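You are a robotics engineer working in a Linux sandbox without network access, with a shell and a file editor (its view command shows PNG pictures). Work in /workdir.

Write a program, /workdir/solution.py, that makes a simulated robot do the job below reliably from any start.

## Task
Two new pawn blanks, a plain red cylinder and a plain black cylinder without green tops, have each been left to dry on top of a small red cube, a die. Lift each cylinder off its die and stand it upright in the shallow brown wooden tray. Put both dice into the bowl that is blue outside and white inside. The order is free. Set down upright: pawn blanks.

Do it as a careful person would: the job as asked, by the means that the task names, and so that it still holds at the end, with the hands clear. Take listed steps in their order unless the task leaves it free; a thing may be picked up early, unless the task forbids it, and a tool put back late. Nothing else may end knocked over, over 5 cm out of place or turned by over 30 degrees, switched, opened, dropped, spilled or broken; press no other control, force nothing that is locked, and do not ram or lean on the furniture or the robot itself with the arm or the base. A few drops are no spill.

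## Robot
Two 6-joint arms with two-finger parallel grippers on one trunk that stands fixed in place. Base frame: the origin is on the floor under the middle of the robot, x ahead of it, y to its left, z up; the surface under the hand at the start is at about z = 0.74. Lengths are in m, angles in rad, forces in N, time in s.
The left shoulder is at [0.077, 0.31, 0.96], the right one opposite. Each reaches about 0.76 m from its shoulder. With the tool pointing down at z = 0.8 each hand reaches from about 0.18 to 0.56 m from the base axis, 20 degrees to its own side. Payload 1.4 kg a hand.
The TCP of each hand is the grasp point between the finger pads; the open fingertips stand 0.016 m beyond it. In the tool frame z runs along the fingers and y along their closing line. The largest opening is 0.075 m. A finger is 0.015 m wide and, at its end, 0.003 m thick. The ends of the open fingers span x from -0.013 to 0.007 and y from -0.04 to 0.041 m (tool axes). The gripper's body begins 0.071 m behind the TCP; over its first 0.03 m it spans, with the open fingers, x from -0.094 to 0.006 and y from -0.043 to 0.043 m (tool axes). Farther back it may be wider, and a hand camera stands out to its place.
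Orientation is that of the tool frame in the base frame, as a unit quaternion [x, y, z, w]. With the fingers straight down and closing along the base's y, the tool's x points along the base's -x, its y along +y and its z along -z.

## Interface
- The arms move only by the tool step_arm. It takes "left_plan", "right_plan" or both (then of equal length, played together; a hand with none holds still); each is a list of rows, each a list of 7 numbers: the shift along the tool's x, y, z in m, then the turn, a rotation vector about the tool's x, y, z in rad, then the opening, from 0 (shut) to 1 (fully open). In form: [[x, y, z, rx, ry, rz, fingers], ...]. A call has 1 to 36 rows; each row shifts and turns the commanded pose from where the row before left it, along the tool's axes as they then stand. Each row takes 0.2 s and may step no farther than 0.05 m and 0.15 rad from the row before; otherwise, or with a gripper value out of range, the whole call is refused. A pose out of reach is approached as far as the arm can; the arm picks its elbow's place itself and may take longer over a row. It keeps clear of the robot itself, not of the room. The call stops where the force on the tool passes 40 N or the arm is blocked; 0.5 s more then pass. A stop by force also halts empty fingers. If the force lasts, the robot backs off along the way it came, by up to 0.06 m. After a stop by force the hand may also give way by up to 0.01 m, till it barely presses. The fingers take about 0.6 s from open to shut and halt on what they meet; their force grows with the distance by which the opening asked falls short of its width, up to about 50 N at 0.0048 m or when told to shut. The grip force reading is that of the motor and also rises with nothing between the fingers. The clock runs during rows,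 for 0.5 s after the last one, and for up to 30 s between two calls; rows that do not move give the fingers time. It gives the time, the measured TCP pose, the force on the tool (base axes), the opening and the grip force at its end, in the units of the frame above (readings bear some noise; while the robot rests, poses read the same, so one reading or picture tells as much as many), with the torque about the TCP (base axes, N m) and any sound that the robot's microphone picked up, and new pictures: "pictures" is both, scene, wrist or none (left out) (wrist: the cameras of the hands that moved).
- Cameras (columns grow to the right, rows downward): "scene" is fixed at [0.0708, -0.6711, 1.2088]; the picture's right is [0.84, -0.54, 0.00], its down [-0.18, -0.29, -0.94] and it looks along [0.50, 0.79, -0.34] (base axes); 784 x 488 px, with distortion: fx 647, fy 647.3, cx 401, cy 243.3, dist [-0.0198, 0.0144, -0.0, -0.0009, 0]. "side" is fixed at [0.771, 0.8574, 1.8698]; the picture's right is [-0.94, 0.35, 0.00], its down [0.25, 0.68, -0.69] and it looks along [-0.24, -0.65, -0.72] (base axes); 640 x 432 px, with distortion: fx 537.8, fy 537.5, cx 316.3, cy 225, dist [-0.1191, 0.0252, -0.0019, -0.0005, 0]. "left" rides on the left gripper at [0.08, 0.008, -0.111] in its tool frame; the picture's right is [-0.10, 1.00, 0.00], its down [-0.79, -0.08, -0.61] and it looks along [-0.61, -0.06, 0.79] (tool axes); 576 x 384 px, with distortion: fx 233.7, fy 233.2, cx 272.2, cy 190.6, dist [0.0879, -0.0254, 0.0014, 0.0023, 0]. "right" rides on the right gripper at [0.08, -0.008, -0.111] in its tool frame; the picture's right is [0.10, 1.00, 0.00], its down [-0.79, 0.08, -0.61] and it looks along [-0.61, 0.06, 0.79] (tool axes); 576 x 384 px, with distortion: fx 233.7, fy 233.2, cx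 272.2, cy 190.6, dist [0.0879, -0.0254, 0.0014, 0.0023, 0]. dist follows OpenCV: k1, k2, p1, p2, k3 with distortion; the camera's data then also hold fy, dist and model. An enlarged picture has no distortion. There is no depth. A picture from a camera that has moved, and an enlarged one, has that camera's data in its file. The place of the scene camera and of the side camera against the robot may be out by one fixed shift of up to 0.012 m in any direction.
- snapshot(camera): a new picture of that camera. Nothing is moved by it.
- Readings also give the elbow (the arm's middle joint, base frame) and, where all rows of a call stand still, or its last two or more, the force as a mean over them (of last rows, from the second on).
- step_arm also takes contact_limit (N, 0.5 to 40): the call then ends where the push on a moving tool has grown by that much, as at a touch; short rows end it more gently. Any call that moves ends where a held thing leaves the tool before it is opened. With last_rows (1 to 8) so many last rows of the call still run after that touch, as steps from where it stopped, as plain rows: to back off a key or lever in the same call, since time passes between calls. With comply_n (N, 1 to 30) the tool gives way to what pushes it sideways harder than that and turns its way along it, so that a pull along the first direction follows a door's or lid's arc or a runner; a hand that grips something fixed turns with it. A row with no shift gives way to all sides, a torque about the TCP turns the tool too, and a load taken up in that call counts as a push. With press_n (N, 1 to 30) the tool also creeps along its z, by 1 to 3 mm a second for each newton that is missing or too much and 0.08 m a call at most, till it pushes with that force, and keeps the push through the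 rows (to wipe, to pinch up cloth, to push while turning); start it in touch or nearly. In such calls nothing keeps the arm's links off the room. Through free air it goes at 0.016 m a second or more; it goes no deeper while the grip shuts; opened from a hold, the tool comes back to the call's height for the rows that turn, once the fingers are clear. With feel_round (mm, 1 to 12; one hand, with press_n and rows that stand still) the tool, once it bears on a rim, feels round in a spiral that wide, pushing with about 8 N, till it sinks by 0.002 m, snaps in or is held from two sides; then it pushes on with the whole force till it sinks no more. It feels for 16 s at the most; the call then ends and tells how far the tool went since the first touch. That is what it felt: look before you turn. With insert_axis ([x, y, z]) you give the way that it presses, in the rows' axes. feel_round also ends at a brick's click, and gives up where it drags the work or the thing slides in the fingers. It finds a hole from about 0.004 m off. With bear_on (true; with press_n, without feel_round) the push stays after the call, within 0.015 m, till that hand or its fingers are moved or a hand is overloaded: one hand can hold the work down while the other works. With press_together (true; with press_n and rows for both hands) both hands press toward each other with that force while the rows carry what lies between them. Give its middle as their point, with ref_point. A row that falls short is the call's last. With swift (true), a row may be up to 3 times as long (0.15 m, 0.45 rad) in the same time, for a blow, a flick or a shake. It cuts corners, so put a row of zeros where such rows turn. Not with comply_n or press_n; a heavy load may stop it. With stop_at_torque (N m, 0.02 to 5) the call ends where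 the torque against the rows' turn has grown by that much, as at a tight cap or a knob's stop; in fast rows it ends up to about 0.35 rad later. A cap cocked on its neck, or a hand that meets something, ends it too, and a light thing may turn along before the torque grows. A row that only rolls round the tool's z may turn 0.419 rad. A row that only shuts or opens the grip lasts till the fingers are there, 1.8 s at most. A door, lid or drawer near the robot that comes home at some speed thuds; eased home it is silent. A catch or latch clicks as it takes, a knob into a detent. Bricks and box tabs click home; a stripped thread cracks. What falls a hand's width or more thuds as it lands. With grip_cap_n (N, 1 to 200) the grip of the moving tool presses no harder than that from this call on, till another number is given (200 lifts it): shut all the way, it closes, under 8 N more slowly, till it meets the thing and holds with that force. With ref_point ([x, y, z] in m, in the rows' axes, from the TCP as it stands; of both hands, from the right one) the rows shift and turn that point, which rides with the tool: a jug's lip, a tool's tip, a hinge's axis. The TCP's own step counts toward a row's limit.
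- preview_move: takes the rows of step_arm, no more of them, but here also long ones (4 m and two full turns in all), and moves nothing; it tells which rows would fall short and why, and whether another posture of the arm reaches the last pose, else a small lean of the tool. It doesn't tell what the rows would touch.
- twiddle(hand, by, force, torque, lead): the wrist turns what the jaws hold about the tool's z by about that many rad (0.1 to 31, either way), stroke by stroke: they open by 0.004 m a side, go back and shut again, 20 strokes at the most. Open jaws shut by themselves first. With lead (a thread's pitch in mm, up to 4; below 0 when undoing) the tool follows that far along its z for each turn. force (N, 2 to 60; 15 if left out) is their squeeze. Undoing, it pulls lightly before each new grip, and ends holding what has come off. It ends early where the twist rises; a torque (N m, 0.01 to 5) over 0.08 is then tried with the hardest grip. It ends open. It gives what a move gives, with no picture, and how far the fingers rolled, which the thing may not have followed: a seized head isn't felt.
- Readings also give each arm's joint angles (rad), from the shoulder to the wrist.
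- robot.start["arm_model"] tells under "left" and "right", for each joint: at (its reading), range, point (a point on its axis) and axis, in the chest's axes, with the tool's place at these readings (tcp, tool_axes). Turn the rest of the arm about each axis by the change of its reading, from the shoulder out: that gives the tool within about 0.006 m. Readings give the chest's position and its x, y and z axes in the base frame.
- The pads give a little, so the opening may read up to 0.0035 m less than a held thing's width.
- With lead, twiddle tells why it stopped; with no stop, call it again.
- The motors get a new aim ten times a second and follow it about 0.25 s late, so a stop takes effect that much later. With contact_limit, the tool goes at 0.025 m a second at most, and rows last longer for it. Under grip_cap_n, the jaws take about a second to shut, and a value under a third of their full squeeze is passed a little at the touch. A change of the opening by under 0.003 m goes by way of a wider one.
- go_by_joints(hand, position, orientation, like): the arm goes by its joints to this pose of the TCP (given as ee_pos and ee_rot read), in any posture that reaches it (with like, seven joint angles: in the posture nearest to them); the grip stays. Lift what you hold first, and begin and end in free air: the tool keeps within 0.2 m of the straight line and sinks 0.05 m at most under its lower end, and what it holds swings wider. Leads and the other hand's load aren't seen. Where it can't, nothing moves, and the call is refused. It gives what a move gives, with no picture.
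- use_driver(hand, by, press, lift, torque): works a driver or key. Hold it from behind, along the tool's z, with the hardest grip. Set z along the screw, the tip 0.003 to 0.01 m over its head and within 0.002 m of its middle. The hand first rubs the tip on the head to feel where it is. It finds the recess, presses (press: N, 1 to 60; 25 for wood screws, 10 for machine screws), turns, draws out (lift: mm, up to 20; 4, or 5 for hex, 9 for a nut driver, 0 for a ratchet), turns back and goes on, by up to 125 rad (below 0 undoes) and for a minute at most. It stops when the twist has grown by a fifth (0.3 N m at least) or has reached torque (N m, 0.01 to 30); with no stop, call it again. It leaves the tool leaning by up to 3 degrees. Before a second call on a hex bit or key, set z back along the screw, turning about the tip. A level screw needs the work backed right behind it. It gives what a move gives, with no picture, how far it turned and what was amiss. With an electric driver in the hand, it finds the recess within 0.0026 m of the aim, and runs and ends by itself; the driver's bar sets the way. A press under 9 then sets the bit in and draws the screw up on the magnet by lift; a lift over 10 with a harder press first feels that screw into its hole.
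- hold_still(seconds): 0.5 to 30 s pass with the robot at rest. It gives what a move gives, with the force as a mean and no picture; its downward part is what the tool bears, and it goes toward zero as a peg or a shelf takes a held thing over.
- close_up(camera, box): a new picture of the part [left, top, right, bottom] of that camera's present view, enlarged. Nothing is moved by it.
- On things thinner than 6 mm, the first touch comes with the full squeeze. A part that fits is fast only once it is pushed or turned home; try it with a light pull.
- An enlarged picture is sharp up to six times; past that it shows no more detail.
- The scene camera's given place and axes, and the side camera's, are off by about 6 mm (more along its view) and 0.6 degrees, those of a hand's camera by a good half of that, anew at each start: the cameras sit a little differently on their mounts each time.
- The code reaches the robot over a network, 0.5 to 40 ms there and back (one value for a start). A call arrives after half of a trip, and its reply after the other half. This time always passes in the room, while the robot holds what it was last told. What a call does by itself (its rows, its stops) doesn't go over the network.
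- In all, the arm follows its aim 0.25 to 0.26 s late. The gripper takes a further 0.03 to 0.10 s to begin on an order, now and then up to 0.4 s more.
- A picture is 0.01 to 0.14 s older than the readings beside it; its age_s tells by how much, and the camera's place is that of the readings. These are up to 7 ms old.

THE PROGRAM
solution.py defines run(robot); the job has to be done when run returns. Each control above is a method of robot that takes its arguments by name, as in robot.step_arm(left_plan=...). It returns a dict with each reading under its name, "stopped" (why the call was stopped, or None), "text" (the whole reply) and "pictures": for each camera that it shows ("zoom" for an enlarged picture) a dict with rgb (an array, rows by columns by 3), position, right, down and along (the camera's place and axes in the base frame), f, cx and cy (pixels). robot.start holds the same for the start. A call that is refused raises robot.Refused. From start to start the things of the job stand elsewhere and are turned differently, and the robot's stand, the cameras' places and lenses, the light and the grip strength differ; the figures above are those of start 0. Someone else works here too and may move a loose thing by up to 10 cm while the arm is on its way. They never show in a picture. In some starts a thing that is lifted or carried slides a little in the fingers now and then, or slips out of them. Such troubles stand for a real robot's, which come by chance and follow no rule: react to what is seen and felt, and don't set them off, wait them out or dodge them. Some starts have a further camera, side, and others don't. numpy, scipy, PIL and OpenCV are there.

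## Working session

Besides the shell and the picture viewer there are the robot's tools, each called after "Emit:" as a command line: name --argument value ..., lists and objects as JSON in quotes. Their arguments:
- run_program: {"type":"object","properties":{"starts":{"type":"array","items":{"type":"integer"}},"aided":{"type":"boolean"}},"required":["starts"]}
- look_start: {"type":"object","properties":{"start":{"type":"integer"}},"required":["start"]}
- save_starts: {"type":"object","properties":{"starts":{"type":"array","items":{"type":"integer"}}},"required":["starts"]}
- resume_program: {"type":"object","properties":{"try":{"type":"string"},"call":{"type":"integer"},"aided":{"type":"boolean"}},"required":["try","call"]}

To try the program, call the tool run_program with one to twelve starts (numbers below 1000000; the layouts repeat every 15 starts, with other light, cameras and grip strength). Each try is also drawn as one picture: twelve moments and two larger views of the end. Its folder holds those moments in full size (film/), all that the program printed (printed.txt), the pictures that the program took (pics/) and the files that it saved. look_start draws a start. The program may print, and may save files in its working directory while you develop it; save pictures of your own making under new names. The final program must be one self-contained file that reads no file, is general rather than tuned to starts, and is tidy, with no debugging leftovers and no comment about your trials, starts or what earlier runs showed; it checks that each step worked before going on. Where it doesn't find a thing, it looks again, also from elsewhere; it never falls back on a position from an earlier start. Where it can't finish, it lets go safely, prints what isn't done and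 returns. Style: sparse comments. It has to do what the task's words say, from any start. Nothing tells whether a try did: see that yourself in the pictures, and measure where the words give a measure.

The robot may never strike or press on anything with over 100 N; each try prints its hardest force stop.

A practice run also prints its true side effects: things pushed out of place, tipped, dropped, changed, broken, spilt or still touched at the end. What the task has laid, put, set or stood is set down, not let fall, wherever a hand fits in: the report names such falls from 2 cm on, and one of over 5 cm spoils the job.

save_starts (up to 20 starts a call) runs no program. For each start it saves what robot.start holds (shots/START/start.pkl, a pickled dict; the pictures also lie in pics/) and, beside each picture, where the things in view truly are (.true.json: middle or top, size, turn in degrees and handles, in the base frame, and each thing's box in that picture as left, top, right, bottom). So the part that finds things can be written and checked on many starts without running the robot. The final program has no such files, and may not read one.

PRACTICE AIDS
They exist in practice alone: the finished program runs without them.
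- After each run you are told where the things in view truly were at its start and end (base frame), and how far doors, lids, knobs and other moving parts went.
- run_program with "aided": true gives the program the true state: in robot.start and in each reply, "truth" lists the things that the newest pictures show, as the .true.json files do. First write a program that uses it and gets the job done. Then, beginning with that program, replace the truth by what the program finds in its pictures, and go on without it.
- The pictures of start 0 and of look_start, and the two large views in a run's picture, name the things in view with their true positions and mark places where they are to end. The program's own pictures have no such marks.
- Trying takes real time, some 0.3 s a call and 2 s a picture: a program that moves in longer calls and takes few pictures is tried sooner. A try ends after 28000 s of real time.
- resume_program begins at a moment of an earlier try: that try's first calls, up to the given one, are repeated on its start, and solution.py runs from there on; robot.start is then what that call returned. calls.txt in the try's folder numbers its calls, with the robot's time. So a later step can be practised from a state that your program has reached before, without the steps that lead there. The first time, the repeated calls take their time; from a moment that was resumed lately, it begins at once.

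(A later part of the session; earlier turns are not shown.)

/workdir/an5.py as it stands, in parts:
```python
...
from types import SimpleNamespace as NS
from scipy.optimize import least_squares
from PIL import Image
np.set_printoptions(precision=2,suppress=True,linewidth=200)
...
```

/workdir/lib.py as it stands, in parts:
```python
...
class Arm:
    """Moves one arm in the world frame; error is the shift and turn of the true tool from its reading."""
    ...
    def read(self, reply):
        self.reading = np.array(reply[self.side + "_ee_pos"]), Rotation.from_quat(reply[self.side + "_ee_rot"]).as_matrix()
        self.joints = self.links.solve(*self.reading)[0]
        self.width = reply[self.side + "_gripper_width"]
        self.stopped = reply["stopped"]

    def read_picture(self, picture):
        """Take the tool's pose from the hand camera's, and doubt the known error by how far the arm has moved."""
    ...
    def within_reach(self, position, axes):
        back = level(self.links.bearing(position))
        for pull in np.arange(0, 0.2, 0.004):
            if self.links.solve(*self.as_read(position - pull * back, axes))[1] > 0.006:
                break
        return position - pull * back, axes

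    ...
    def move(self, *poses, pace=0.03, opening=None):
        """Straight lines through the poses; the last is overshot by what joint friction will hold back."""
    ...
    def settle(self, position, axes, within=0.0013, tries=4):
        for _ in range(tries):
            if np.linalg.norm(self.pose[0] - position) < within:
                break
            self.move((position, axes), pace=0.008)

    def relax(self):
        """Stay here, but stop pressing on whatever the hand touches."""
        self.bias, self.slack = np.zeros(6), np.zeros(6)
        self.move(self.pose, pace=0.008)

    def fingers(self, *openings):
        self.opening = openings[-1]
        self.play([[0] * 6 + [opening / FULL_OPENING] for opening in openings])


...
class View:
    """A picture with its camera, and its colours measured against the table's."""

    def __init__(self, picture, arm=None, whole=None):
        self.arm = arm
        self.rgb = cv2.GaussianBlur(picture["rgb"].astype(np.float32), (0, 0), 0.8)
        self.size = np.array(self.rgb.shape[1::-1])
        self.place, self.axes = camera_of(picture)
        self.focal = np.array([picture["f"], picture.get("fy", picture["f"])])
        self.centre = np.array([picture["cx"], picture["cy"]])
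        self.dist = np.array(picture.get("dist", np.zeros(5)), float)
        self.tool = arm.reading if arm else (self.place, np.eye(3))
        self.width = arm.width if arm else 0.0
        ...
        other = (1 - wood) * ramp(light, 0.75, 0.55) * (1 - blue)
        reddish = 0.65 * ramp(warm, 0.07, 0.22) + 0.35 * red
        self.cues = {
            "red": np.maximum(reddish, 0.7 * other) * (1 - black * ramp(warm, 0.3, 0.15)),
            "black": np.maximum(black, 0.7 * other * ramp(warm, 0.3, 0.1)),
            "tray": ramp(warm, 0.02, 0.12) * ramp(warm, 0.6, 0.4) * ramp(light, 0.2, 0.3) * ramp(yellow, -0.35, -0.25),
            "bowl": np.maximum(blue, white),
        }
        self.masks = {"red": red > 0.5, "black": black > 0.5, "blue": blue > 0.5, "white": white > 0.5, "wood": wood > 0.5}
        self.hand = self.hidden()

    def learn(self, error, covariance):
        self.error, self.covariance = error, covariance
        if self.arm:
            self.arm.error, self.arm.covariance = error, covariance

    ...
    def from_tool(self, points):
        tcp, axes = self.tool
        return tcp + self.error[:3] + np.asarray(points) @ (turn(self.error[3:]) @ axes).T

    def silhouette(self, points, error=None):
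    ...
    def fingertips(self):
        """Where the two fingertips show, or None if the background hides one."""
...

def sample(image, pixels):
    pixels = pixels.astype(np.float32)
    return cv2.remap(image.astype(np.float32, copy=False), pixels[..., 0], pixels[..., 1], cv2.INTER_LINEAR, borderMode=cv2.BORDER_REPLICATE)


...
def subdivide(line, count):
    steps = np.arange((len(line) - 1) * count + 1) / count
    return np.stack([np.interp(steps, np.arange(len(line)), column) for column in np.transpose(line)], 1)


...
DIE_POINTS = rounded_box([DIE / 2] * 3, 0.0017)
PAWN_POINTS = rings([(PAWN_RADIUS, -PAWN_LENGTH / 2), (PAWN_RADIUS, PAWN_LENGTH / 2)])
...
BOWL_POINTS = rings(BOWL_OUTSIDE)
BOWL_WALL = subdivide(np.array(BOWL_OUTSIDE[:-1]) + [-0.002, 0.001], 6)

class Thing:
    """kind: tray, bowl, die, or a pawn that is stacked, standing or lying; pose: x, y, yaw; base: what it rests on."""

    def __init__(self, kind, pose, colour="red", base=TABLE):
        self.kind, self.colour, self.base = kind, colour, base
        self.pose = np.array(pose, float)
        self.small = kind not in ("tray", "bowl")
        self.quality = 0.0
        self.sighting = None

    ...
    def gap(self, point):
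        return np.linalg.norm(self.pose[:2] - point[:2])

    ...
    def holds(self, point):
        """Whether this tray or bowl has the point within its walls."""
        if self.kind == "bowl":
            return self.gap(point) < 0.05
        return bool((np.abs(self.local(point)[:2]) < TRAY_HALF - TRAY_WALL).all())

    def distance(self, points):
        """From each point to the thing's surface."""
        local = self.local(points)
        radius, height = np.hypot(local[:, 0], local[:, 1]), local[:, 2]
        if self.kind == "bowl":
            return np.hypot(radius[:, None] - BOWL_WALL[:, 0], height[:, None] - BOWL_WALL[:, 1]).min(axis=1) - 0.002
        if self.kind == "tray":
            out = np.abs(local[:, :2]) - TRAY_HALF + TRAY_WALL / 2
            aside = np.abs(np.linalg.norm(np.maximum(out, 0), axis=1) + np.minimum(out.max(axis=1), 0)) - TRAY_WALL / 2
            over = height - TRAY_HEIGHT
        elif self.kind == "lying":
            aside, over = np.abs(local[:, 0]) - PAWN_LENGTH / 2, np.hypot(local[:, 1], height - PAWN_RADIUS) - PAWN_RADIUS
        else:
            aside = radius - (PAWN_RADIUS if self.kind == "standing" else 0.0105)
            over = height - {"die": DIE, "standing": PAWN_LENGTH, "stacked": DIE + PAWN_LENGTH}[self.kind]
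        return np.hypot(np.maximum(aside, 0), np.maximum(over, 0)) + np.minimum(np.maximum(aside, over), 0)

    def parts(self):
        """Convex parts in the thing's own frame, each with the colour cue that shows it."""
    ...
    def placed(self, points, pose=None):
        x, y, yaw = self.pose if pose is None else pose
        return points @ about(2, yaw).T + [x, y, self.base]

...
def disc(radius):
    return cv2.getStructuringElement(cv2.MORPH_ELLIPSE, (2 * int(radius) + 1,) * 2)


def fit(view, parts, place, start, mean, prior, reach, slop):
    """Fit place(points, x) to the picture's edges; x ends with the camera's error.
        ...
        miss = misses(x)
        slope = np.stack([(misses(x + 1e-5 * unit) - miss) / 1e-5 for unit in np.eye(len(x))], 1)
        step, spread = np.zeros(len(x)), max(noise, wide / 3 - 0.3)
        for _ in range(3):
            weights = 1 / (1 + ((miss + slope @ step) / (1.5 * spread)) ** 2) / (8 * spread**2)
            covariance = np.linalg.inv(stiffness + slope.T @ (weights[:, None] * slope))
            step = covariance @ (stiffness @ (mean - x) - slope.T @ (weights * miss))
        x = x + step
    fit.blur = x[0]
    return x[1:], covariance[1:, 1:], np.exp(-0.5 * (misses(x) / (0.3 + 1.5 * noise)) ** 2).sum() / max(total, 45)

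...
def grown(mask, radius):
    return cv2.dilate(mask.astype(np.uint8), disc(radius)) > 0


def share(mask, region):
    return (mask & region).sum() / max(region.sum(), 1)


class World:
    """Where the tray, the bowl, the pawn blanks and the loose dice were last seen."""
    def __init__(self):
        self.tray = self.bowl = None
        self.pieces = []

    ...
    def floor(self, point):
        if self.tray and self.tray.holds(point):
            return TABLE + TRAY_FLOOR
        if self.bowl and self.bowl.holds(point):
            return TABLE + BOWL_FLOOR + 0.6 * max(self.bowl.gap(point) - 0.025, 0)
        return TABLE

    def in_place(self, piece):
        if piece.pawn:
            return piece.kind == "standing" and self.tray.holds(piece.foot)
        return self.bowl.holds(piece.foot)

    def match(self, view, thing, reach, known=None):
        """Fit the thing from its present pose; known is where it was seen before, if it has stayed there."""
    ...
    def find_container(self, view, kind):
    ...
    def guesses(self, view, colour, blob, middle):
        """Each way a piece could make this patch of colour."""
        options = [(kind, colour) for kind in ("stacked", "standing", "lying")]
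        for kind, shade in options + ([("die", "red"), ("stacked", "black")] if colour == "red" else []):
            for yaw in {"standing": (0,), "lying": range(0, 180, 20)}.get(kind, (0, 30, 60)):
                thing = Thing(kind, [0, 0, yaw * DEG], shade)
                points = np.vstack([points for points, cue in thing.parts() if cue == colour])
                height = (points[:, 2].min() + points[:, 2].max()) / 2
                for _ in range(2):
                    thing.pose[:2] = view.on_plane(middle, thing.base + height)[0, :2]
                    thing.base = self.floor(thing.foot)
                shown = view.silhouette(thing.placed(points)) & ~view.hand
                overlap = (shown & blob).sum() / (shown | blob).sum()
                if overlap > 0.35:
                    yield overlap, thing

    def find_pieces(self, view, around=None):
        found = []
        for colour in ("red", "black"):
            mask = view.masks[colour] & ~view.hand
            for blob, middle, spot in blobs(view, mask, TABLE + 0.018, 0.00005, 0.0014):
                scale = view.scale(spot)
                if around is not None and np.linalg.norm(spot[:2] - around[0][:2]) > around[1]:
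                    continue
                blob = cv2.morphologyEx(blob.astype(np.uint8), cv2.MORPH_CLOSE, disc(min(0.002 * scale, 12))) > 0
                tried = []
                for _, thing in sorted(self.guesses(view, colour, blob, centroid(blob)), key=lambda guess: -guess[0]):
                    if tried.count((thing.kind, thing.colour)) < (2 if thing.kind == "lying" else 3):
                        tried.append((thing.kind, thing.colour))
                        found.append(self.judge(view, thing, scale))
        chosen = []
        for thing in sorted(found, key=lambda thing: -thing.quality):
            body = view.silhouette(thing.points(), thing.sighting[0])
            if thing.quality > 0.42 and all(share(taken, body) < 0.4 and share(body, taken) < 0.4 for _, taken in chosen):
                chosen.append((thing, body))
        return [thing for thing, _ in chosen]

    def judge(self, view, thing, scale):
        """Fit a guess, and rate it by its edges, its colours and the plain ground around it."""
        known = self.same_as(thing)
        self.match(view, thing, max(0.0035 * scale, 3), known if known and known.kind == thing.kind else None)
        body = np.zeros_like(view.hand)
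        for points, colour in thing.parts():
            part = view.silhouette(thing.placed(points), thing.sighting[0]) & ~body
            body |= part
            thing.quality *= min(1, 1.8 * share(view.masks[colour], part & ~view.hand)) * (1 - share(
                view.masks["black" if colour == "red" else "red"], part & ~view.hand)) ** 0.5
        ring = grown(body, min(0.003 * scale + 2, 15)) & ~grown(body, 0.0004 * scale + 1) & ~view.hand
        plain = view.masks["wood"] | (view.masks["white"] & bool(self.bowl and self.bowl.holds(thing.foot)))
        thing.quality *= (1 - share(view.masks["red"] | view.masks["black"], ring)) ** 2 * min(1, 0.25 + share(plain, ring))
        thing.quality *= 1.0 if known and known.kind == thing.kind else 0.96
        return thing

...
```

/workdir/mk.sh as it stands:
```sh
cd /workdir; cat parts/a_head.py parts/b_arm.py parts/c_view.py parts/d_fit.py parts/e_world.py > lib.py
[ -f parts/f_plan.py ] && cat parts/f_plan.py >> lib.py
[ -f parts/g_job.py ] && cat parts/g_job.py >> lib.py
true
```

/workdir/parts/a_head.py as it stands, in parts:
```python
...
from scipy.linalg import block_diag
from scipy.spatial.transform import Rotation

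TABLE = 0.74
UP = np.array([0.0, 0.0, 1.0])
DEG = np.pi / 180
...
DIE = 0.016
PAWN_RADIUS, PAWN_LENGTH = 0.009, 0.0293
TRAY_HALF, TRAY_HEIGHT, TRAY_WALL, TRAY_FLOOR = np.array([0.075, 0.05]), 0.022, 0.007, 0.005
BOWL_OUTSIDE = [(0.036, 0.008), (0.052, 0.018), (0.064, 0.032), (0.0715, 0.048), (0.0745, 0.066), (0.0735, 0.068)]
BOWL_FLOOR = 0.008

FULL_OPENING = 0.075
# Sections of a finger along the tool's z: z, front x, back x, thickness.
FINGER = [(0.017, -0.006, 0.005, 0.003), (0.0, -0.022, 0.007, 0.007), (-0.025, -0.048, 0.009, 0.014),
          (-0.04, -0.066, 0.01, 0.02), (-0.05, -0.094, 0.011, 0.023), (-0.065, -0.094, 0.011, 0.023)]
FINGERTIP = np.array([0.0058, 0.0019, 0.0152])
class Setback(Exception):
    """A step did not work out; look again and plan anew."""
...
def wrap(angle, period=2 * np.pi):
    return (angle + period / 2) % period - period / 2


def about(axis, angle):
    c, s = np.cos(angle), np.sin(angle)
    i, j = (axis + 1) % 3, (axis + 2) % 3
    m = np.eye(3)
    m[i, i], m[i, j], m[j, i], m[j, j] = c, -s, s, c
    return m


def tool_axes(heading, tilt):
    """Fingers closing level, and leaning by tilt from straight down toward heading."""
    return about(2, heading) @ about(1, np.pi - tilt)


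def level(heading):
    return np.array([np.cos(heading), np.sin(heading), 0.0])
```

```bash
cd /workdir && python3 - <<'E'
p='parts/a_head.py';s=open(p).read()
s=s.replace('''def level(heading):''','''def attitude(axes):
    """The heading and tilt of a tool's axes."""
    heading = np.arctan2(-axes[0, 1], axes[1, 1])
    return heading, np.arctan2(axes[:, 2] @ level(heading), -axes[2, 2])


def level(heading):''')
s=s.replace("FULL_OPENING = 0.075\n","FULL_OPENING, RELEASE_OPENING = 0.075, 0.032\nTRAVEL_HEIGHT = TABLE + 0.125\n")
open(p,'w').write(s)

p='parts/b_arm.py';s=open(p).read()
i=s.index('    def relax(self):');j=s.index('    def fingers(')
s=s[:i]+'''    def touch_down(self, position, axes, depth):
        """Step down from position until the arm stalls, then stop pressing; returns whether it stalled."""
        bias, height = self.bias, self.pose[0][2]
        for step in np.arange(0.0025, depth + 0.004, 0.0025):
            self.move((position - step * UP, axes), pace=0.008)
            lag = self.pose[0][2] - (position[2] - step)
            if lag > 0.0035 and height - self.pose[0][2] < 0.001:
                self.bias, self.slack = bias, np.zeros(6)
                self.move(self.pose, pace=0.008)
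                return True
            if lag < 0.0015:
                bias = self.bias
            height = self.pose[0][2]
        return False

'''+s[j:]
open(p,'w').write(s)

p='parts/c_view.py';s=open(p).read()
s=s.replace("def __init__(self, picture, arm=None, whole=None):\n        self.arm = arm","def __init__(self, name, picture, arm=None, whole=None):\n        self.name, self.arm = name, arm")
s=s.replace('''        self.masks = {"red": red > 0.5, "black": black > 0.5, "blue": blue > 0.5, "white": white > 0.5, "wood": wood > 0.5}''',
'''        self.masks = {"red": red > 0.5, "reddish": warm > 0.18, "black": black > 0.5, "blue": blue > 0.5,
                      "white": white > 0.5, "wood": wood > 0.5}''')
s=s.replace('''

def sample(image''','''
    def calibrate(self):
        """Find how the hand camera sits on its mount, from the open fingertips."""
        found = self.fingertips()
        if found:
            tips, pixels = map(np.array, zip(*found))

            def misses(mount):
                self.mount = mount
                return (self.pixels(self.from_tool(tips)) - pixels).ravel() / self.scale(self.from_tool(tips[0]))

            result = least_squares(lambda mount: 1000 * misses(mount), np.zeros(3))
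            if np.abs(result.fun).max() < 0.6 and np.linalg.norm(result.x) < 0.025:
                self.arm.mount, self.arm.calibrated = result.x, True


def sample(image''')
open(p,'w').write(s)
p='parts/a_head.py';s=open(p).read()
s=s.replace("from scipy.spatial","from scipy.optimize import least_squares\nfrom scipy.spatial")
open(p,'w').write(s)

p='parts/d_fit.py';s=open(p).read()
s=s.replace('''        if self.kind == "bowl":
            return np.hypot(radius[:, None] - BOWL_WALL[:, 0], height[:, None] - BOWL_WALL[:, 1]).min(axis=1) - 0.002
        if self.kind == "tray":''','''        if self.kind == "bowl":
            inner = np.hypot(radius[:, None] - BOWL_WALL[:, 0], height[:, None] - BOWL_WALL[:, 1]).min(axis=1)
            inner *= np.sign(height - np.interp(radius, *BOWL_WALL.T))
            aside, over = radius - BOWL_RADIUS, height - BOWL_HEIGHT
            return np.where(radius < BOWL_WALL[-1, 0], inner, np.hypot(np.maximum(aside, 0), np.maximum(over, 0)))
        if self.kind == "tray":''')
s=s.replace("BOWL_WALL = subdivide(np.array(BOWL_OUTSIDE[:-1]) + [-0.002, 0.001], 6)","BOWL_WALL = subdivide(np.array(BOWL_INSIDE), 6)")
s=s.replace('''"""From each point to the thing's surface."""''','''"""From each point to the thing's surface; what lies under an overhang counts as touching."""''')
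s=s.replace("    fit.blur = x[0]\n","")
open(p,'w').write(s)
p='parts/a_head.py';s=open(p).read()
s=s.replace("BOWL_FLOOR = 0.008\n","BOWL_INSIDE = [(0.032, 0.008), (0.049, 0.02), (0.061, 0.034), (0.068, 0.049), (0.071, 0.068)]\nBOWL_RADIUS, BOWL_HEIGHT = 0.075, 0.068\n")
open(p,'w').write(s)

p='parts/e_world.py';s=open(p).read()
s=s.replace("return TABLE + BOWL_FLOOR + 0.6 * max(self.bowl.gap(point) - 0.025, 0)","return TABLE + np.interp(self.bowl.gap(point) + DIE / 2, *BOWL_WALL.T)")
s=s.replace("        self.tray = self.bowl = None\n","        self.tray = self.bowl = self.held = None\n")
i=s.index('    def judge(')
s=s[:i]+'''    def judge(self, view, thing):
        """Fit a guess, and rate it by its edges, its colours and the plain ground around it."""
        known, scale = self.same_as(thing), view.scale(thing.foot)
        self.match(view, thing, max(0.0035 * scale, 3), known)
        body = np.zeros_like(view.hand)
        for points, colour in thing.parts():
            part = view.silhouette(thing.placed(points), thing.sighting[0]) & ~body
            own = view.masks["reddish" if body.any() else colour]
            body |= part
            thing.quality *= min(1, 1.8 * share(own, part & ~view.hand))
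            thing.quality *= (1 - share(view.masks["black" if colour == "red" else "red"] & ~own, part & ~view.hand)) ** 0.5
        ring = grown(body, min(0.003 * scale + 2, 15)) & ~grown(body, 0.0004 * scale + 1) & ~view.hand
        plain = view.masks["wood"] | (view.masks["white"] & bool(self.bowl and self.bowl.holds(thing.foot)))
        thing.quality *= (1 - share(view.masks["red"] | view.masks["black"], ring)) ** 2 * min(1, 0.25 + share(plain, ring))
        thing.quality *= 1.0 if known else 0.96
        return thing

    def same_as(self, thing):
        """The known piece that a sighting shows unchanged, if there is one."""
        like = [piece for piece in self.pieces
                if (piece.kind, piece.colour) == (thing.kind, thing.colour) and piece.gap(thing.foot) < 0.025]
        return min(like, key=lambda piece: piece.gap(thing.foot), default=None)

    def note(self, thing, taken=()):
        """Enter a sighting, in place of what it contradicts; returns the piece as it is now kept."""
        if thing.pawn:
            known = next((piece for piece in self.pieces if piece.pawn and piece.colour == thing.colour), None)
            if known in taken or self.held and self.held.pawn and self.held.colour == thing.colour:
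                return None
        else:
            dice = [piece for piece in self.pieces if piece.kind == "die" and piece not in taken]
            known = min(dice, key=lambda piece: piece.gap(thing.foot), default=None)
            if self.dice() < 2 and (known is None or known.gap(thing.foot) > 0.02):
                known = None
            elif known is None or known.gap(thing.foot) > 0.14:
                return None
        if known is None:
            self.pieces.append(known := thing)
        vars(known).update(vars(thing))
        if known.kind == "stacked" and self.dice() > 2:
            self.pieces.remove(min((piece for piece in self.pieces if piece.kind == "die"), key=lambda die: die.gap(known.foot), default=known))
        return known

    def dice(self):
        return sum(piece.kind in ("die", "stacked") for piece in (*self.pieces, self.held) if piece)

    def missing(self):
        colours = [piece.colour for piece in (*self.pieces, self.held) if piece and piece.pawn]
        return ([kind for kind in ("tray", "bowl") if getattr(self, kind) is None] + ["die"] * (2 - self.dice())
                + [f"{colour} pawn blank" for colour in ("red", "black") if colour not in colours])
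'''
s=s.replace('''                scale = view.scale(spot)
                if around is not None and np.linalg.norm(spot[:2] - around[0][:2]) > around[1]:
                    continue
                blob = cv2.morphologyEx(blob.astype(np.uint8), cv2.MORPH_CLOSE, disc(min(0.002 * scale, 12))) > 0''',
'''                if spot[0] > 0.78 or around and around.gap(spot) > 0.045:
                    continue
                blob = cv2.morphologyEx(blob.astype(np.uint8), cv2.MORPH_CLOSE, disc(min(0.002 * view.scale(spot), 12))) > 0''')
s=s.replace("self.judge(view, thing, scale)","self.judge(view, thing)")
s=s.replace("                if overlap > 0.35:","                if overlap > 0.35 and (kind != \"stacked\" or thing.base == TABLE):")
open(p,'w').write(s)
E
cat > parts/f_plan.py <<'E'


def hand_points(opening):
    fingers = [(x, side * (opening / 2 + y), z) for z, front, back, thick in subdivide(np.array(FINGER), 3)
               for x in np.linspace(front, back, 4) for y in (0, thick) for side in (-1, 1)]
    body = [(x, y, z) for x in (-0.094, -0.04, 0.012) for y in np.linspace(-0.043, 0.043, 5) for z in (-0.071, -0.085, -0.1)]
    bracket = [(x, y, -0.107) for x in (0.025, 0.045, 0.065) for y in (-0.025, 0, 0.025)]
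    camera = [(0.087 + 0.02 * np.cos(a), y, -0.12 + 0.02 * np.sin(a)) for a in np.arange(8) * np.pi / 4 for y in (-0.025, 0, 0.025)]
    return np.array(fingers + body + bracket + camera)


HAND = {opening: hand_points(opening) for opening in (0.046, 0.036, RELEASE_OPENING)}


def room(things, points):
    return min((thing.distance(points).min() for thing in things), default=1.0)


def awkwardness(arm, position, axes, hand, things):
    """What it costs to have the hand in this pose: nothing with ample reach and clearance."""
    spare = arm.spare(position, axes)
    if spare < 0.005:
        return np.inf
    points = position + hand @ axes.T
    free = min(room(things, points), points[hand[:, 2] < -0.03, 2].min() - TABLE + 0.002)
    if free < -0.002:
        return np.inf
    return 8 * max(1 - free / 0.017, 0) ** 2 + max(1 - spare / 0.02, 0)


def cheapest(options, extra):
    """The best of the options, each a cost and details; extra(*details) adds to the cost."""
    best = np.inf, None
    for cost, *details in sorted(options, key=lambda option: option[0]):
        if cost >= best[0]:
            break
        cost += extra(*details)
        if cost < best[0]:
            best = cost, details
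    return best


def grasp_pose(piece, heading, tilt):
    """The fingertips on either side of the piece, a little above what it rests on."""
    axes = tool_axes(heading, tilt)
    upright = piece.kind in ("stacked", "standing")
    position = piece.foot - axes @ ((-0.002, 0, 0.006) if upright else (-0.001, 0, 0.011))
    if piece.kind == "lying" and abs(wrap(heading - piece.pose[2], np.pi)) < 45 * DEG:
        position -= 0.004 * level(heading)
    tips = {"stacked": DIE + 0.007, "standing": 0.007, "lying": 0.0035, "die": 0.004}[piece.kind]
    position[2] = piece.base + tips - min(axes[2] @ (x, 0, 0.016) for x in (-0.006, 0.006))
    return position, axes


class Grip:
    """How a piece sits in a hand: its middle and its axes in the tool frame."""

    def __init__(self, arm, piece, position, axes):
        self.arm, self.piece = arm, piece
        self.shape = PAWN_POINTS if piece.pawn else DIE_POINTS
        heading = attitude(axes)[0]
        height = {"stacked": DIE + PAWN_LENGTH / 2, "standing": PAWN_LENGTH / 2, "lying": PAWN_RADIUS, "die": DIE / 2}[piece.kind]
        self.middle = (piece.foot + height * UP - position) @ axes * [1, 0, 1]
        self.by_ends = piece.kind == "lying" and abs(wrap(heading - piece.pose[2], np.pi)) > 45 * DEG
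        own = np.eye(3) if piece.kind != "lying" else about(0 if self.by_ends else 1, np.pi / 2)
        self.axes = axes.T @ about(2, heading) @ own
        self.width = PAWN_LENGTH if self.by_ends else 2 * PAWN_RADIUS if piece.pawn else DIE

    @property
    def points(self):
        return self.shape @ self.axes.T + self.middle

    @property
    def upright(self):
        """The tool's tilt at which the piece stands upright."""
        return wrap(np.arctan2(self.axes[0, 2], self.axes[2, 2]), np.pi)

    @property
    def opening(self):
        return 0.046 if self.by_ends else RELEASE_OPENING

    def holding(self):
        return self.width - 0.0045 < self.arm.width < self.width + 0.0025

    def resting(self, spot, heading, tilt):
        """The tool's pose with the piece set down on the spot."""
        axes = tool_axes(heading, tilt)
        position = spot - axes @ self.middle
        position[2] = spot[2] - (self.points @ axes[2]).min()
        return position, axes


def plan_release(world, grip, ground, kind):
    """Cost and (spot, heading, tilt) for leaving the held piece as kind on the ground: tray, bowl or table."""
    arm, container = grip.arm, getattr(world, ground, None)
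    others = [piece for piece in world.pieces if piece is not grip.piece]
    if ground == "tray":
        spots = [((abs(u) - 0.031) ** 2 / 0.02**2 + (v / 0.018) ** 2, container.placed(np.array([u, v, TRAY_FLOOR])))
                 for u in (-0.042, -0.031, -0.016, 0, 0.016, 0.031, 0.042) for v in (-0.022, -0.012, 0, 0.012, 0.022)]
    elif ground == "bowl":
        spots = [(abs(out - 0.013) / 0.02 + (drop / 0.008) ** 2, container.foot + out * level(angle) + (BOWL_INSIDE[0][1] + drop) * UP)
                 for out in (0, 0.013, 0.02) for angle in arm.links.bearing(container.foot) + np.arange(8 if out else 1) * np.pi / 4
                 for drop in (0, 0.006, 0.012, 0.02, 0.032)]
    else:
        spots = [(3 * np.linalg.norm([x - 0.38, y - 0.12 * arm.sign]), np.array([x, y, TABLE]))
                 for x in np.arange(0.32, 0.47, 0.035) for y in np.arange(-0.24, 0.25, 0.04)]
        spots = [(cost, spot) for cost, spot in spots if room([world.tray, world.bowl, *others], spot[None] + 0.02 * UP) > 0.055]
    if kind == "standing":
        tilts = [] if grip.by_ends else [((lean / 5) ** 2, grip.upright + lean * DEG) for lean in (0, 3, -3, 6, -6, 10, -10, 14, -14)]
    elif kind == "lying" and not grip.by_ends:
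        tilts = [(0, wrap(grip.upright + np.pi / 2, np.pi))]
    else:
        tilts = [(abs(wrap(tilt * DEG - grip.upright, np.pi / 2)), tilt * DEG) for tilt in range(15, 48, 3)] + [(0, grip.upright)]
    swings = np.arange(-100, 101, 20) * DEG if ground == "table" else np.arange(-45, 46, 15) * DEG
    wanted = np.pi / 2 * grip.by_ends
    options = []
    for cost, spot in spots:
        # The far side is filled first, so that the hand need not reach over anything later.
        cost += 6 * (0.05 - (spot - container.foot) @ level(arm.links.bearing(spot))) if container else 0
        cost += sum(8 * max(1 - piece.distance(spot[None] + 0.01 * UP)[0] / 0.032, 0) ** 2 * (piece.pawn or piece.gap(spot) < 0.021) for piece in others)
        for swing in swings:
            turned = (abs(swing) - wanted) ** 2 * (4 if kind == "lying" else 0.3 if ground == "table" else 1.5)
            options += [(cost + turned + leaning, spot, arm.links.bearing(spot) + swing, tilt) for leaning, tilt in tilts]
    hand, things = HAND[grip.opening], [world.tray, world.bowl, *others]
    return cheapest(options, lambda *place: awkwardness(arm, *grip.resting(*place), hand, things))


def plan_delivery(world, grip):
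    """Cost, ground, kind and place: where the piece belongs or, if the grip won't do for that, a spot to take it anew."""
    ways = [(0, "bowl", "die")] if not grip.piece.pawn else [(0, "tray", "standing"), (12, "table", "standing"), (24, "table", "lying")]
    best = np.inf, None, None, None
    for extra, ground, kind in ways:
        if extra < best[0]:
            cost, place = plan_release(world, grip, ground, kind)
            if cost + extra < best[0]:
                best = cost + extra, ground, kind, place
    return best


def plan_grasp(world, arms, piece):
    """Cost and (arm, heading, tilt, opening), with an eye to the delivery."""
    options, deliveries = [], {}
    for arm in arms:
        bearing = arm.links.bearing(piece.foot)
        if piece.kind in ("stacked", "standing"):
            headings = [(0, bearing + swing * DEG) for swing in range(-90, 91, 15)]
        else:
            headings = [((skew / 12) ** 2, piece.pose[2] + (quarter + skew) * DEG) for quarter in range(0, 360, 90) for skew in (-12, -6, 0, 6, 12)]
        for cost, heading in headings:
            swing = wrap(heading - bearing)
            cost += swing**2 + 0.4 * (arm is not arms[0]) + 4 * np.linalg.norm((piece.foot - arm.links.base)[:2])
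            options += [(cost + abs(tilt - 30) / 25 + narrow, arm, bearing + swing, tilt * DEG, opening)
                        for tilt in range(18, 49, 3) for narrow, opening in ((0, 0.046), (0.8, 0.036)) if abs(swing) < 1.9]
    things = [thing for thing in world.things if thing is not piece]

    def extra(arm, heading, tilt, opening):
        pose = grasp_pose(piece, heading, tilt)
        cost = awkwardness(arm, *pose, HAND[opening], things)
        grip = Grip(arm, piece, *pose)
        if cost == np.inf or opening < grip.width + 0.012:
            return np.inf
        key = arm, tilt, grip.by_ends
        if key not in deliveries:
            deliveries[key] = plan_delivery(world, grip)[0]
        return cost + deliveries[key]

    return cheapest(options, extra)


def route(arm, position, axes, height):
    """Poses that lead straight up to the height and then across to the goal, or to the point above it."""
    (here, now), (heading, tilt) = arm.pose, attitude(axes)
    first = np.r_[here[:2], max(here[2], height), attitude(now)]
    last = np.r_[position[:2], max(position[2], height), heading, tilt]
    count = int(max(np.linalg.norm((last - first)[:3]) / 0.03, np.abs(last - first)[3:].max() / 0.14)) + 1
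    return [arm.within_reach(way[:3], tool_axes(*way[3:])) for way in np.linspace(first, last, count + 1)]
E
cat > parts/g_job.py <<'E'


class Job:
    def __init__(self, robot):
        self.robot, self.world = robot, World()
        self.arms = [Arm(robot, side) for side in ("left", "right")]
        self.parked = set()
        self.grip = None
        self.lost = None

    @property
    def arm(self):
        """The arm that is over the table."""
        return self.arms[0]

    def look(self, camera=None):
        arm = None if camera else self.arm
        name = camera or arm.side
        picture = self.robot.snapshot(camera=name)["pictures"][name]
        if arm:
            arm.read_picture(picture)
        view = View(name, picture, arm)
        if arm and self.grip:
            view.hand |= grown(view.silhouette(view.from_tool(self.grip.points)), 4)
        return view

    def closer(self, whole, points, margin):
        """An enlarged view of these points."""
        pixels = whole.pixels(points)
        low, high = pixels.min(axis=0), pixels.max(axis=0)
        part = np.clip(((high - low + 2 * margin * whole.scale(points.mean(axis=0))) / whole.size).max(), 1 / 6, 1)
        half = part * whole.size / 2
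        middle = np.clip((low + high) / 2, half, whole.size - half)
        box = [int(round(edge)) for edge in (*(middle - half), *(middle + half))]
        picture = self.robot.close_up(camera=whole.name, box=box)["pictures"]["zoom"]
        return View(whole.name, picture, whole.arm, whole)

    def calibrate(self):
        """Find the hand camera's place; the open fingers have to stand against a light background for it."""
        arm = self.arm
        for x, y in [(0, 0), (0.3, 0.2), (0.32, 0.05), (0.28, 0.33), (0.36, 0.12)]:
            if arm.calibrated:
                return
            if x:
                self.travel(np.array([x, arm.sign * y, 0.92]), tool_axes(0, -5 * DEG), FULL_OPENING)
            whole = self.look()
            tips = whole.from_tool([FINGERTIP + [0, side * FULL_OPENING / 2, 0] for side in (-1, 1)])
            self.closer(whole, tips, 0.02).calibrate()

    def use(self, arm):
        """Clear the other arm away from the table."""
        if arm is not self.arm:
            self.arms.reverse()
        self.park(self.arms[1])
        self.parked.discard(arm)
        self.calibrate()

    def park(self, arm):
        if arm not in self.parked:
            path = route(arm, np.array([0.3, 0.46 * arm.sign, 1.0]), tool_axes(0.3 * arm.sign, 0.05), TRAVEL_HEIGHT + 0.03)
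            arm.move(*path, pace=0.045)
            arm.fingers(FULL_OPENING)
            self.parked.add(arm)

    def travel(self, position, axes, opening):
        path = route(self.arm, position, axes, TRAVEL_HEIGHT)
        if self.arm.pose[0][2] < TRAVEL_HEIGHT - 0.02:
            self.arm.move(path[0], pace=0.02)
        self.arm.move(*path[1:], pace=0.04, opening=opening)

    def carry(self, position, axes):
        """Take the held piece there, as low as the things in between allow."""
        points = np.vstack([HAND[self.grip.opening], self.grip.points])
        for height in np.arange(TABLE + 0.05, TRAVEL_HEIGHT + 0.03, 0.008):
            path = route(self.arm, position, axes, height)
            swept = np.vstack([at + points @ frame.T for at, frame in path])
            if min(room(self.world.things, swept), swept[:, 2].min() - TABLE) > 0.018:
                break
        self.arm.move(*path, pace=0.031)

    def examine(self, whole, thing):
        """Look closely at what lies there; returns the sightings, the nearest first."""
        view = self.closer(whole, thing.points(), 0.018)
        found = sorted(self.world.find_pieces(view, thing), key=lambda piece: piece.gap(thing.foot))
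        return view, [piece for piece in found if piece.quality > 0.5]

    def scan(self, view, containers=("bowl", "tray")):
        """Update the world from a view; whatever is new or changed gets a closer look. Returns the things seen."""
        world = self.world
        seen = [thing for thing in (world.find_container(view, kind) for kind in containers) if thing]
        for thing in world.find_pieces(view):
            ray = thing.foot - view.camera()[0]
            if thing.base > TABLE and -ray[2] < 0.6 * np.linalg.norm(ray):
                continue
            known = world.same_as(thing)
            for sighting in [thing] if known and known not in seen else self.examine(view, thing)[1][:1]:
                seen.append(world.note(sighting, seen))
        return seen

    def overlook(self, point, high):
        """Scan the table around a point with the nearer hand."""
        if self.arm.sign * point[1] < -0.15:
            self.use(self.arms[1])
        back, height, tilt = (0.2, 1.03, 18 * DEG) if high else (0.045, 0.92, 5 * DEG)
        heading = self.arm.links.bearing(point) / (2 if high else 1)
        self.use(self.arm)
        self.travel(np.r_[point[:2], height] - back * level(heading), tool_axes(heading, tilt), FULL_OPENING)
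        return self.scan(self.look())

    def search(self):
        """Look from one place after another until everything is found."""
        world = self.world
        spots = [(self.lost, False)] if self.lost is not None else []
        spots += [((0.55, 0.03), True), ("tray", False), ("bowl", False), ((0.58, -0.16), True), ((0.4, -0.16), False),
                  ((0.38, 0.02), False), ((0.6, 0.2), True), ((0.4, 0.2), False), ((0.7, 0.05), True), ((0.4, 0.33), True),
                  ((0.4, -0.3), True)]
        for spot, high in spots:
            if isinstance(spot, str):
                spot = getattr(world, spot) and getattr(world, spot).foot
            if spot is not None and world.missing():
                self.overlook(np.array(spot), high)
        for camera in self.robot.start["pictures"].keys() & {"scene", "side"}:
            if world.missing():
                self.park(self.arm)
                self.scan(self.look(camera))
        self.lost = None

    def refine(self, piece):
        """Measure the piece against the hand; returns whether it is still there."""
        view = self.closer(self.look(), piece.points(), 0.01)
        sighting = self.world.judge(view, Thing(piece.kind, piece.pose, piece.colour, piece.base))
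        if sighting.quality < 0.7:
            found = [thing for thing in self.world.find_pieces(view, piece) if self.world.same_as(thing) is piece]
            sighting = max([sighting, *found], key=lambda thing: thing.quality)
        if sighting.quality < 0.45:
            return False
        view.learn(*sighting.sighting)
        piece.pose = sighting.pose
        return True

    def forget(self, piece, reason):
        self.world.pieces.remove(piece)
        self.lost = piece.foot
        raise Setback(f"the {piece} {reason}")

    def fetch(self, piece):
        world = self.world
        for _ in range(4):
            _, plan = plan_grasp(world, self.arms, piece)
            if plan is None:
                raise Setback(f"there is no way to take the {piece}")
            arm, heading, tilt, opening = plan
            position, axes = grasp_pose(piece, heading, tilt)
            before = [(thing.kind, thing.foot) for thing in world.things]
            self.use(arm)
            self.travel(position, axes, opening)
            whole = self.look()
            seen = self.scan(whole)
            view, found = self.examine(whole, piece)
            found = [thing for thing in found if (thing.pawn, thing.colour) == (piece.pawn, piece.colour)]
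            if found:
                view.learn(*found[0].sighting)
                world.note(found[0])
            elif piece not in seen:
                self.forget(piece, "is not where it was")
            if world.missing() or world.in_place(piece):
                return
            if len(before) == len(world.things) and all(
                    thing.kind == kind and thing.gap(foot) < 0.025 for thing, (kind, foot) in zip(world.things, before)):
                break
        if piece.kind in ("die", "lying"):
            heading -= (skew := wrap(heading - piece.pose[2], np.pi / 2)) - np.clip(skew, -12 * DEG, 12 * DEG)

        position, axes = grasp_pose(piece, heading, tilt)
        arm.move(arm.within_reach(position + 0.04 * UP, axes), pace=0.02)
        if not self.refine(piece) or np.linalg.norm(grasp_pose(piece, heading, tilt)[0] - position) > 0.02:
            self.forget(piece, "is not where it was")
        position, axes = grasp_pose(piece, heading, tilt)
        arm.move((position + 0.022 * UP, axes), (position + 0.006 * UP, axes), pace=0.01)
        self.refine(piece)
        position, axes = grasp_pose(piece, heading, tilt)
        arm.move((position + 0.001 * UP, axes), pace=0.008)
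        arm.settle(position, axes)

        grip = Grip(arm, piece, *arm.pose)
        arm.fingers(*[grip.width + gap for gap in (0.014, 0.007, 0.002)], 0)
        if not grip.holding():
            arm.fingers(opening)
            self.forget(piece, "is not between the fingers")
        self.grip, world.held = grip, piece
        world.pieces.remove(piece)
        if piece.kind == "stacked":
            world.pieces.append(Thing("die", piece.pose))
            piece.kind = "standing"
        arm.move((arm.pose[0] + 0.006 * UP, axes), (arm.pose[0] + 0.03 * UP, axes), pace=0.01)

    def check_grip(self, whole):
        """Make sure that the piece is still held, and see how it sits between the fingers."""
        grip = self.grip
        if not grip.holding():
            raise Setback(f"the {grip.piece} has slipped out")
        view = self.closer(whole, whole.from_tool(grip.points), 0.012)

        def place(points, x):
            return view.from_tool(points @ (about(1, x[3]) @ grip.axes).T + grip.middle + x[:3])

        prior = np.diag(np.r_[0.004, 0.001, 0.004, 10 * DEG, [1e-5] * 6] ** 2)
        mean = np.r_[np.zeros(4), view.error]
        reach = 0.003 * view.scale(whole.from_tool(grip.middle))
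        x, _, met = fit(view, [(grip.shape, grip.piece.colour)], place, mean, mean, prior, reach, 0.00015)
        if met > 0.5:
            grip.middle, grip.axes = grip.middle + x[:3], about(1, x[3]) @ grip.axes
        return met

    def deliver(self):
        world, grip, arm = self.world, self.grip, self.arm
        self.check_grip(self.look())
        misses = 0
        for _ in range(7):
            _, ground, kind, place = plan_delivery(world, grip)
            if place is None:
                raise Setback(f"there is no way to set the {grip.piece} down")
            position, axes = grip.resting(*place)
            back, height = {"bowl": (0.045, 0.125), "tray": (0.035, 0.07), "table": (0, 0.06)}[ground]
            self.carry(np.r_[position[:2], TABLE + height + 0.06 * misses] - (back + 0.06 * misses) * level(place[1]), axes)
            whole = self.look()
            self.check_grip(whole)
            before = getattr(world, ground, None)
            self.scan(whole)
            now = getattr(world, ground, None)
            if now and now is before:
                misses += 1
                if misses > 3:
                    raise Setback(f"the {ground} is not where it was")
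                continue
            plan = plan_delivery(world, grip)
            if not misses and plan[1:3] == (ground, kind) and (not now or now.gap(before.foot) < 0.025):
                break
            misses = 0
        else:
            raise Setback(f"found no place for the {grip.piece}")

        spot = plan[3][0]
        position, axes = grip.resting(*plan[3])
        self.carry(position + 0.03 * UP, axes)
        arm.move(arm.within_reach(position + 0.03 * UP, axes), (position + 0.008 * UP, axes), pace=0.012)
        arm.settle(position + 0.006 * UP, axes, within=0.0025, tries=2)
        arm.touch_down(position + 0.006 * UP, axes, 0.014 if spot[2] < world.floor(spot) + 0.003 else 0.003)
        middle = arm.pose[0] + arm.pose[1] @ grip.middle
        arm.fingers(grip.width + 0.004, grip.width + 0.009, grip.opening)
        self.grip = world.held = None
        piece = Thing(kind, [*middle[:2], plan[3][1] + np.pi / 2 * grip.by_ends], grip.piece.colour, world.floor(middle))
        world.pieces.append(piece)
        arm.move(arm.within_reach(arm.pose[0] + 0.04 * UP, axes), pace=0.012)
        if piece not in self.overlook(piece.foot, False):
            self.forget(piece, "is not where it was set down")

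    def recover(self):
        """After a setback, note whether the piece is still held and get the hand clear."""
        arm, grip = self.arm, self.grip
        if grip:
            arm.fingers(0)
            if not grip.holding():
                self.lost = arm.pose[0]
                self.grip = self.world.held = None
        else:
            arm.fingers(max(arm.opening, RELEASE_OPENING))
        if not self.grip:
            arm.move(route(arm, *arm.pose, TRAVEL_HEIGHT)[0], pace=0.015)

    def open_items(self):
        world = self.world
        if not (world.tray and world.bowl):
            return []
        return sorted((piece for piece in world.pieces if not world.in_place(piece)),
                      key=lambda piece: (not piece.pawn, piece.kind == "stacked", piece.gap(self.arm.links.base)))

    def step(self):
        """Do the next thing; returns False once there is nothing left that can be done."""
        world = self.world
        if self.grip:
            self.deliver()
            return True
        if world.missing():
            self.search()
        if self.open_items():
            self.fetch(self.open_items()[0])
            return True
        return False


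def run(robot):
    job = Job(robot)
    for arm in job.arms[::-1]:
        job.arms.reverse()
        job.calibrate()
    setbacks = 0
    for _ in range(40):
        try:
            if setbacks > 6 or not job.step():
                break
        except Setback as setback:
            print("Setback:", setback)
            setbacks += 1
            job.recover()
    job.park(job.arm)
    print("missing", job.world.missing(), "open", [str(piece) for piece in job.open_items()])
E
sh mk.sh; cat > tplan.py <<'E'
import pickle,json,glob,time,numpy as np
from lib import *
from types import SimpleNamespace as NS
d=pickle.load(open('shots/0/start.pkl','rb'));arms=[Arm(NS(start=d),s) for s in('left','right')]
def world(s):
    T={}
    for k in (s,s+15,s+30):
        for f in glob.glob(f'shots/{k}/pics/*.true.json'):
            for t in json.load(open(f))['things']: T[(t['name'],'top' in t,round(t.get('centre',t.get('top'))[1],2))]=t
    W=World();T=list(T.values())
    t=[x for x in T if 'top' in x and x['name']=='piece tray'][0];W.tray=Thing('tray',[*t['top'][:2],t['yaw']*DEG])
    t=[x for x in T if x['name']=='bowl'][0];W.bowl=Thing('bowl',[*t['centre'][:2],0])
    for t,c in zip(sorted([x for x in T if x['name']=='pawn blank'],key=lambda x:-x['centre'][1]),('red','black')):W.pieces.append(Thing('stacked',[*t['centre'][:2],0],c))
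    return W
def clear(arm,pose,op,things):
    return room(things,pose[0]+HAND[op]@pose[1].T)*1e3
if __name__=='__main__':
  for s in range(15):
    W=world(s);o=f'{s:2d}';t0=time.time();A=list(arms)
    for _ in range(4):
        p=sorted([p for p in W.pieces if not W.in_place(p)],key=lambda p:(not p.pawn,p.gap(A[0].links.base)))[0]
        c,(a,h,t,op)=plan_grasp(W,A,p)
        if a is not A[0]:A.reverse()
        pose=grasp_pose(p,h,t);g=Grip(a,p,*pose);W.pieces.remove(p);c1=clear(a,pose,op,W.things)
        if p.kind=='stacked':W.pieces.append(Thing('die',p.pose))
        c2,ground,kind,(sp,h2,t2)=plan_delivery(W,g)
        o+=f' | {a.side[0]} {(h-a.links.bearing(p.foot))/DEG:3.0f} {t/DEG:2.0f} {c1:2.0f}{"n" if op<.04 else " "}>{ground[0]} {(h2-a.links.bearing(sp))/DEG:3.0f} {t2/DEG:2.0f} {clear(a,g.resting(sp,h2,t2),.032,W.things):2.0f} d{(sp[2]-W.floor(sp))*1e3:2.0f}'
        W.pieces.append(Thing(kind,[*sp[:2],0],p.colour,W.floor(sp)))
    print(o,f'{time.time()-t0:.1f}s')
E
python3 tplan.py
```

```text
 0 | l   0 30 47 >t  15 30 15 d 0 | r   0 36 91 >t   0 36 19 d 0 | r -28 30 82 >b   0 30 14 d 6 | r -43 30 56 >b   0 24 12 d 6 11.0s
 1 | l   0 30 59 >t   0 30 17 d 0 | l   0 30 19 >t   0 30 15 d 0 | l  32 30 56 >b   0 30 14 d 6 | l  48 30 30 >b   0 24 12 d 6 12.7s
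 2 | l   0 30 66 >t -15 30 15 d 0 | l   0 30 96 >t  30 30 16 d 0 | r  39 30 46 >b   0 30 14 d 6 | r -38 30 103 >b   0 21 13 d 6 13.6s
 3 | l   0 36 100 >t   0 36 16 d 0 | l   0 30 45 >t   0 30 16 d 0 | r -43 30 107 >b   0 30 14 d 6 | r -28 30 44 >b   0 21 13 d 6 13.3s
 4 | l  15 30 20 >t   0 30 15 d 0 | l   0 30 53 >t -15 30 15 d 0 | r -40 30 24 >b   0 36 14 d 6 | r -25 30 59 >b   0 27 10 d 6 14.1s
 5 | l   0 30 48 >t   0 30 17 d 0 | l   0 30 41 >t  15 30 18 d 0 | l  34 30 57 >b   0 39 14 d 6 | r -28 30 47 >b -30 24 10 d 6 13.8s
 6 | l   0 48 109 >t  15 51 13 d 0 | l   0 48 75 >t   0 51 11 d 0 | r -44 30 108 >b   0 39 14 d 6 | r -31 42 83 >b   0 30  8 d 6 18.4s
 7 | l   0 30 17 >t   0 30 14 d 0 | r   0 30 100 >t   0 30 20 d 0 | r -32 30 105 >b   0 30 14 d 6 | r -48 30 22 >b   0 21 13 d 6 10.1s
 8 | l   0 33 104 >t   0 33 18 d 0 | l   0 48 73 >t   0 48 16 d 0 | r  43 30 46 >b   0 30 14 d 6 | r -34 30 48 >b   0 21 13 d 6 16.4s
 9 | l   0 36 61 >t   0 36 17 d 0 | l   0 30 86 >t   0 30 17 d 0 | r -47 48 70 >b   0 48  9 d12 | r -36 42 89 >b   0 42  0 d 0 14.4s
10 | l   0 30 43 >t   0 30 15 d 0 | l  30 33 14 >t -30 33 16 d 0 | l  22 30 44 >b   0 30 14 d 6 | l  39 36 17 >b   0 24 13 d 6 13.2s
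11 | l   0 33 105 >t   0 33 16 d 0 | l   0 33 17 >t -15 33 15 d 0 | l  38 30 95 >b   0 39 14 d 6 | r -32 30 16 >b -30 21 10 d 6 16.3s
12 | l   0 42 87 >t   0 42 15 d 0 | l   0 33 76 >t   0 33 12 d 0 | r -44 30 93 >b   0 39 14 d 6 | r -31 42 90 >b   0 33  9 d12 16.1s
13 | l   0 30 103 >t  15 30 17 d 0 | l   0 39 75 >t   0 39 15 d 0 | r  43 30 46 >b   0 33 14 d 6 | r -34 30 72 >b   0 24 12 d 6 16.0s
14 | l   0 30 27 >t   0 30 15 d 0 | r   0 33 31 >t -15 33 16 d 0 | r -28 30 33 >b   0 30 14 d 6 | r -43 30 33 >b   0 21 13 d 6 10.6s
```

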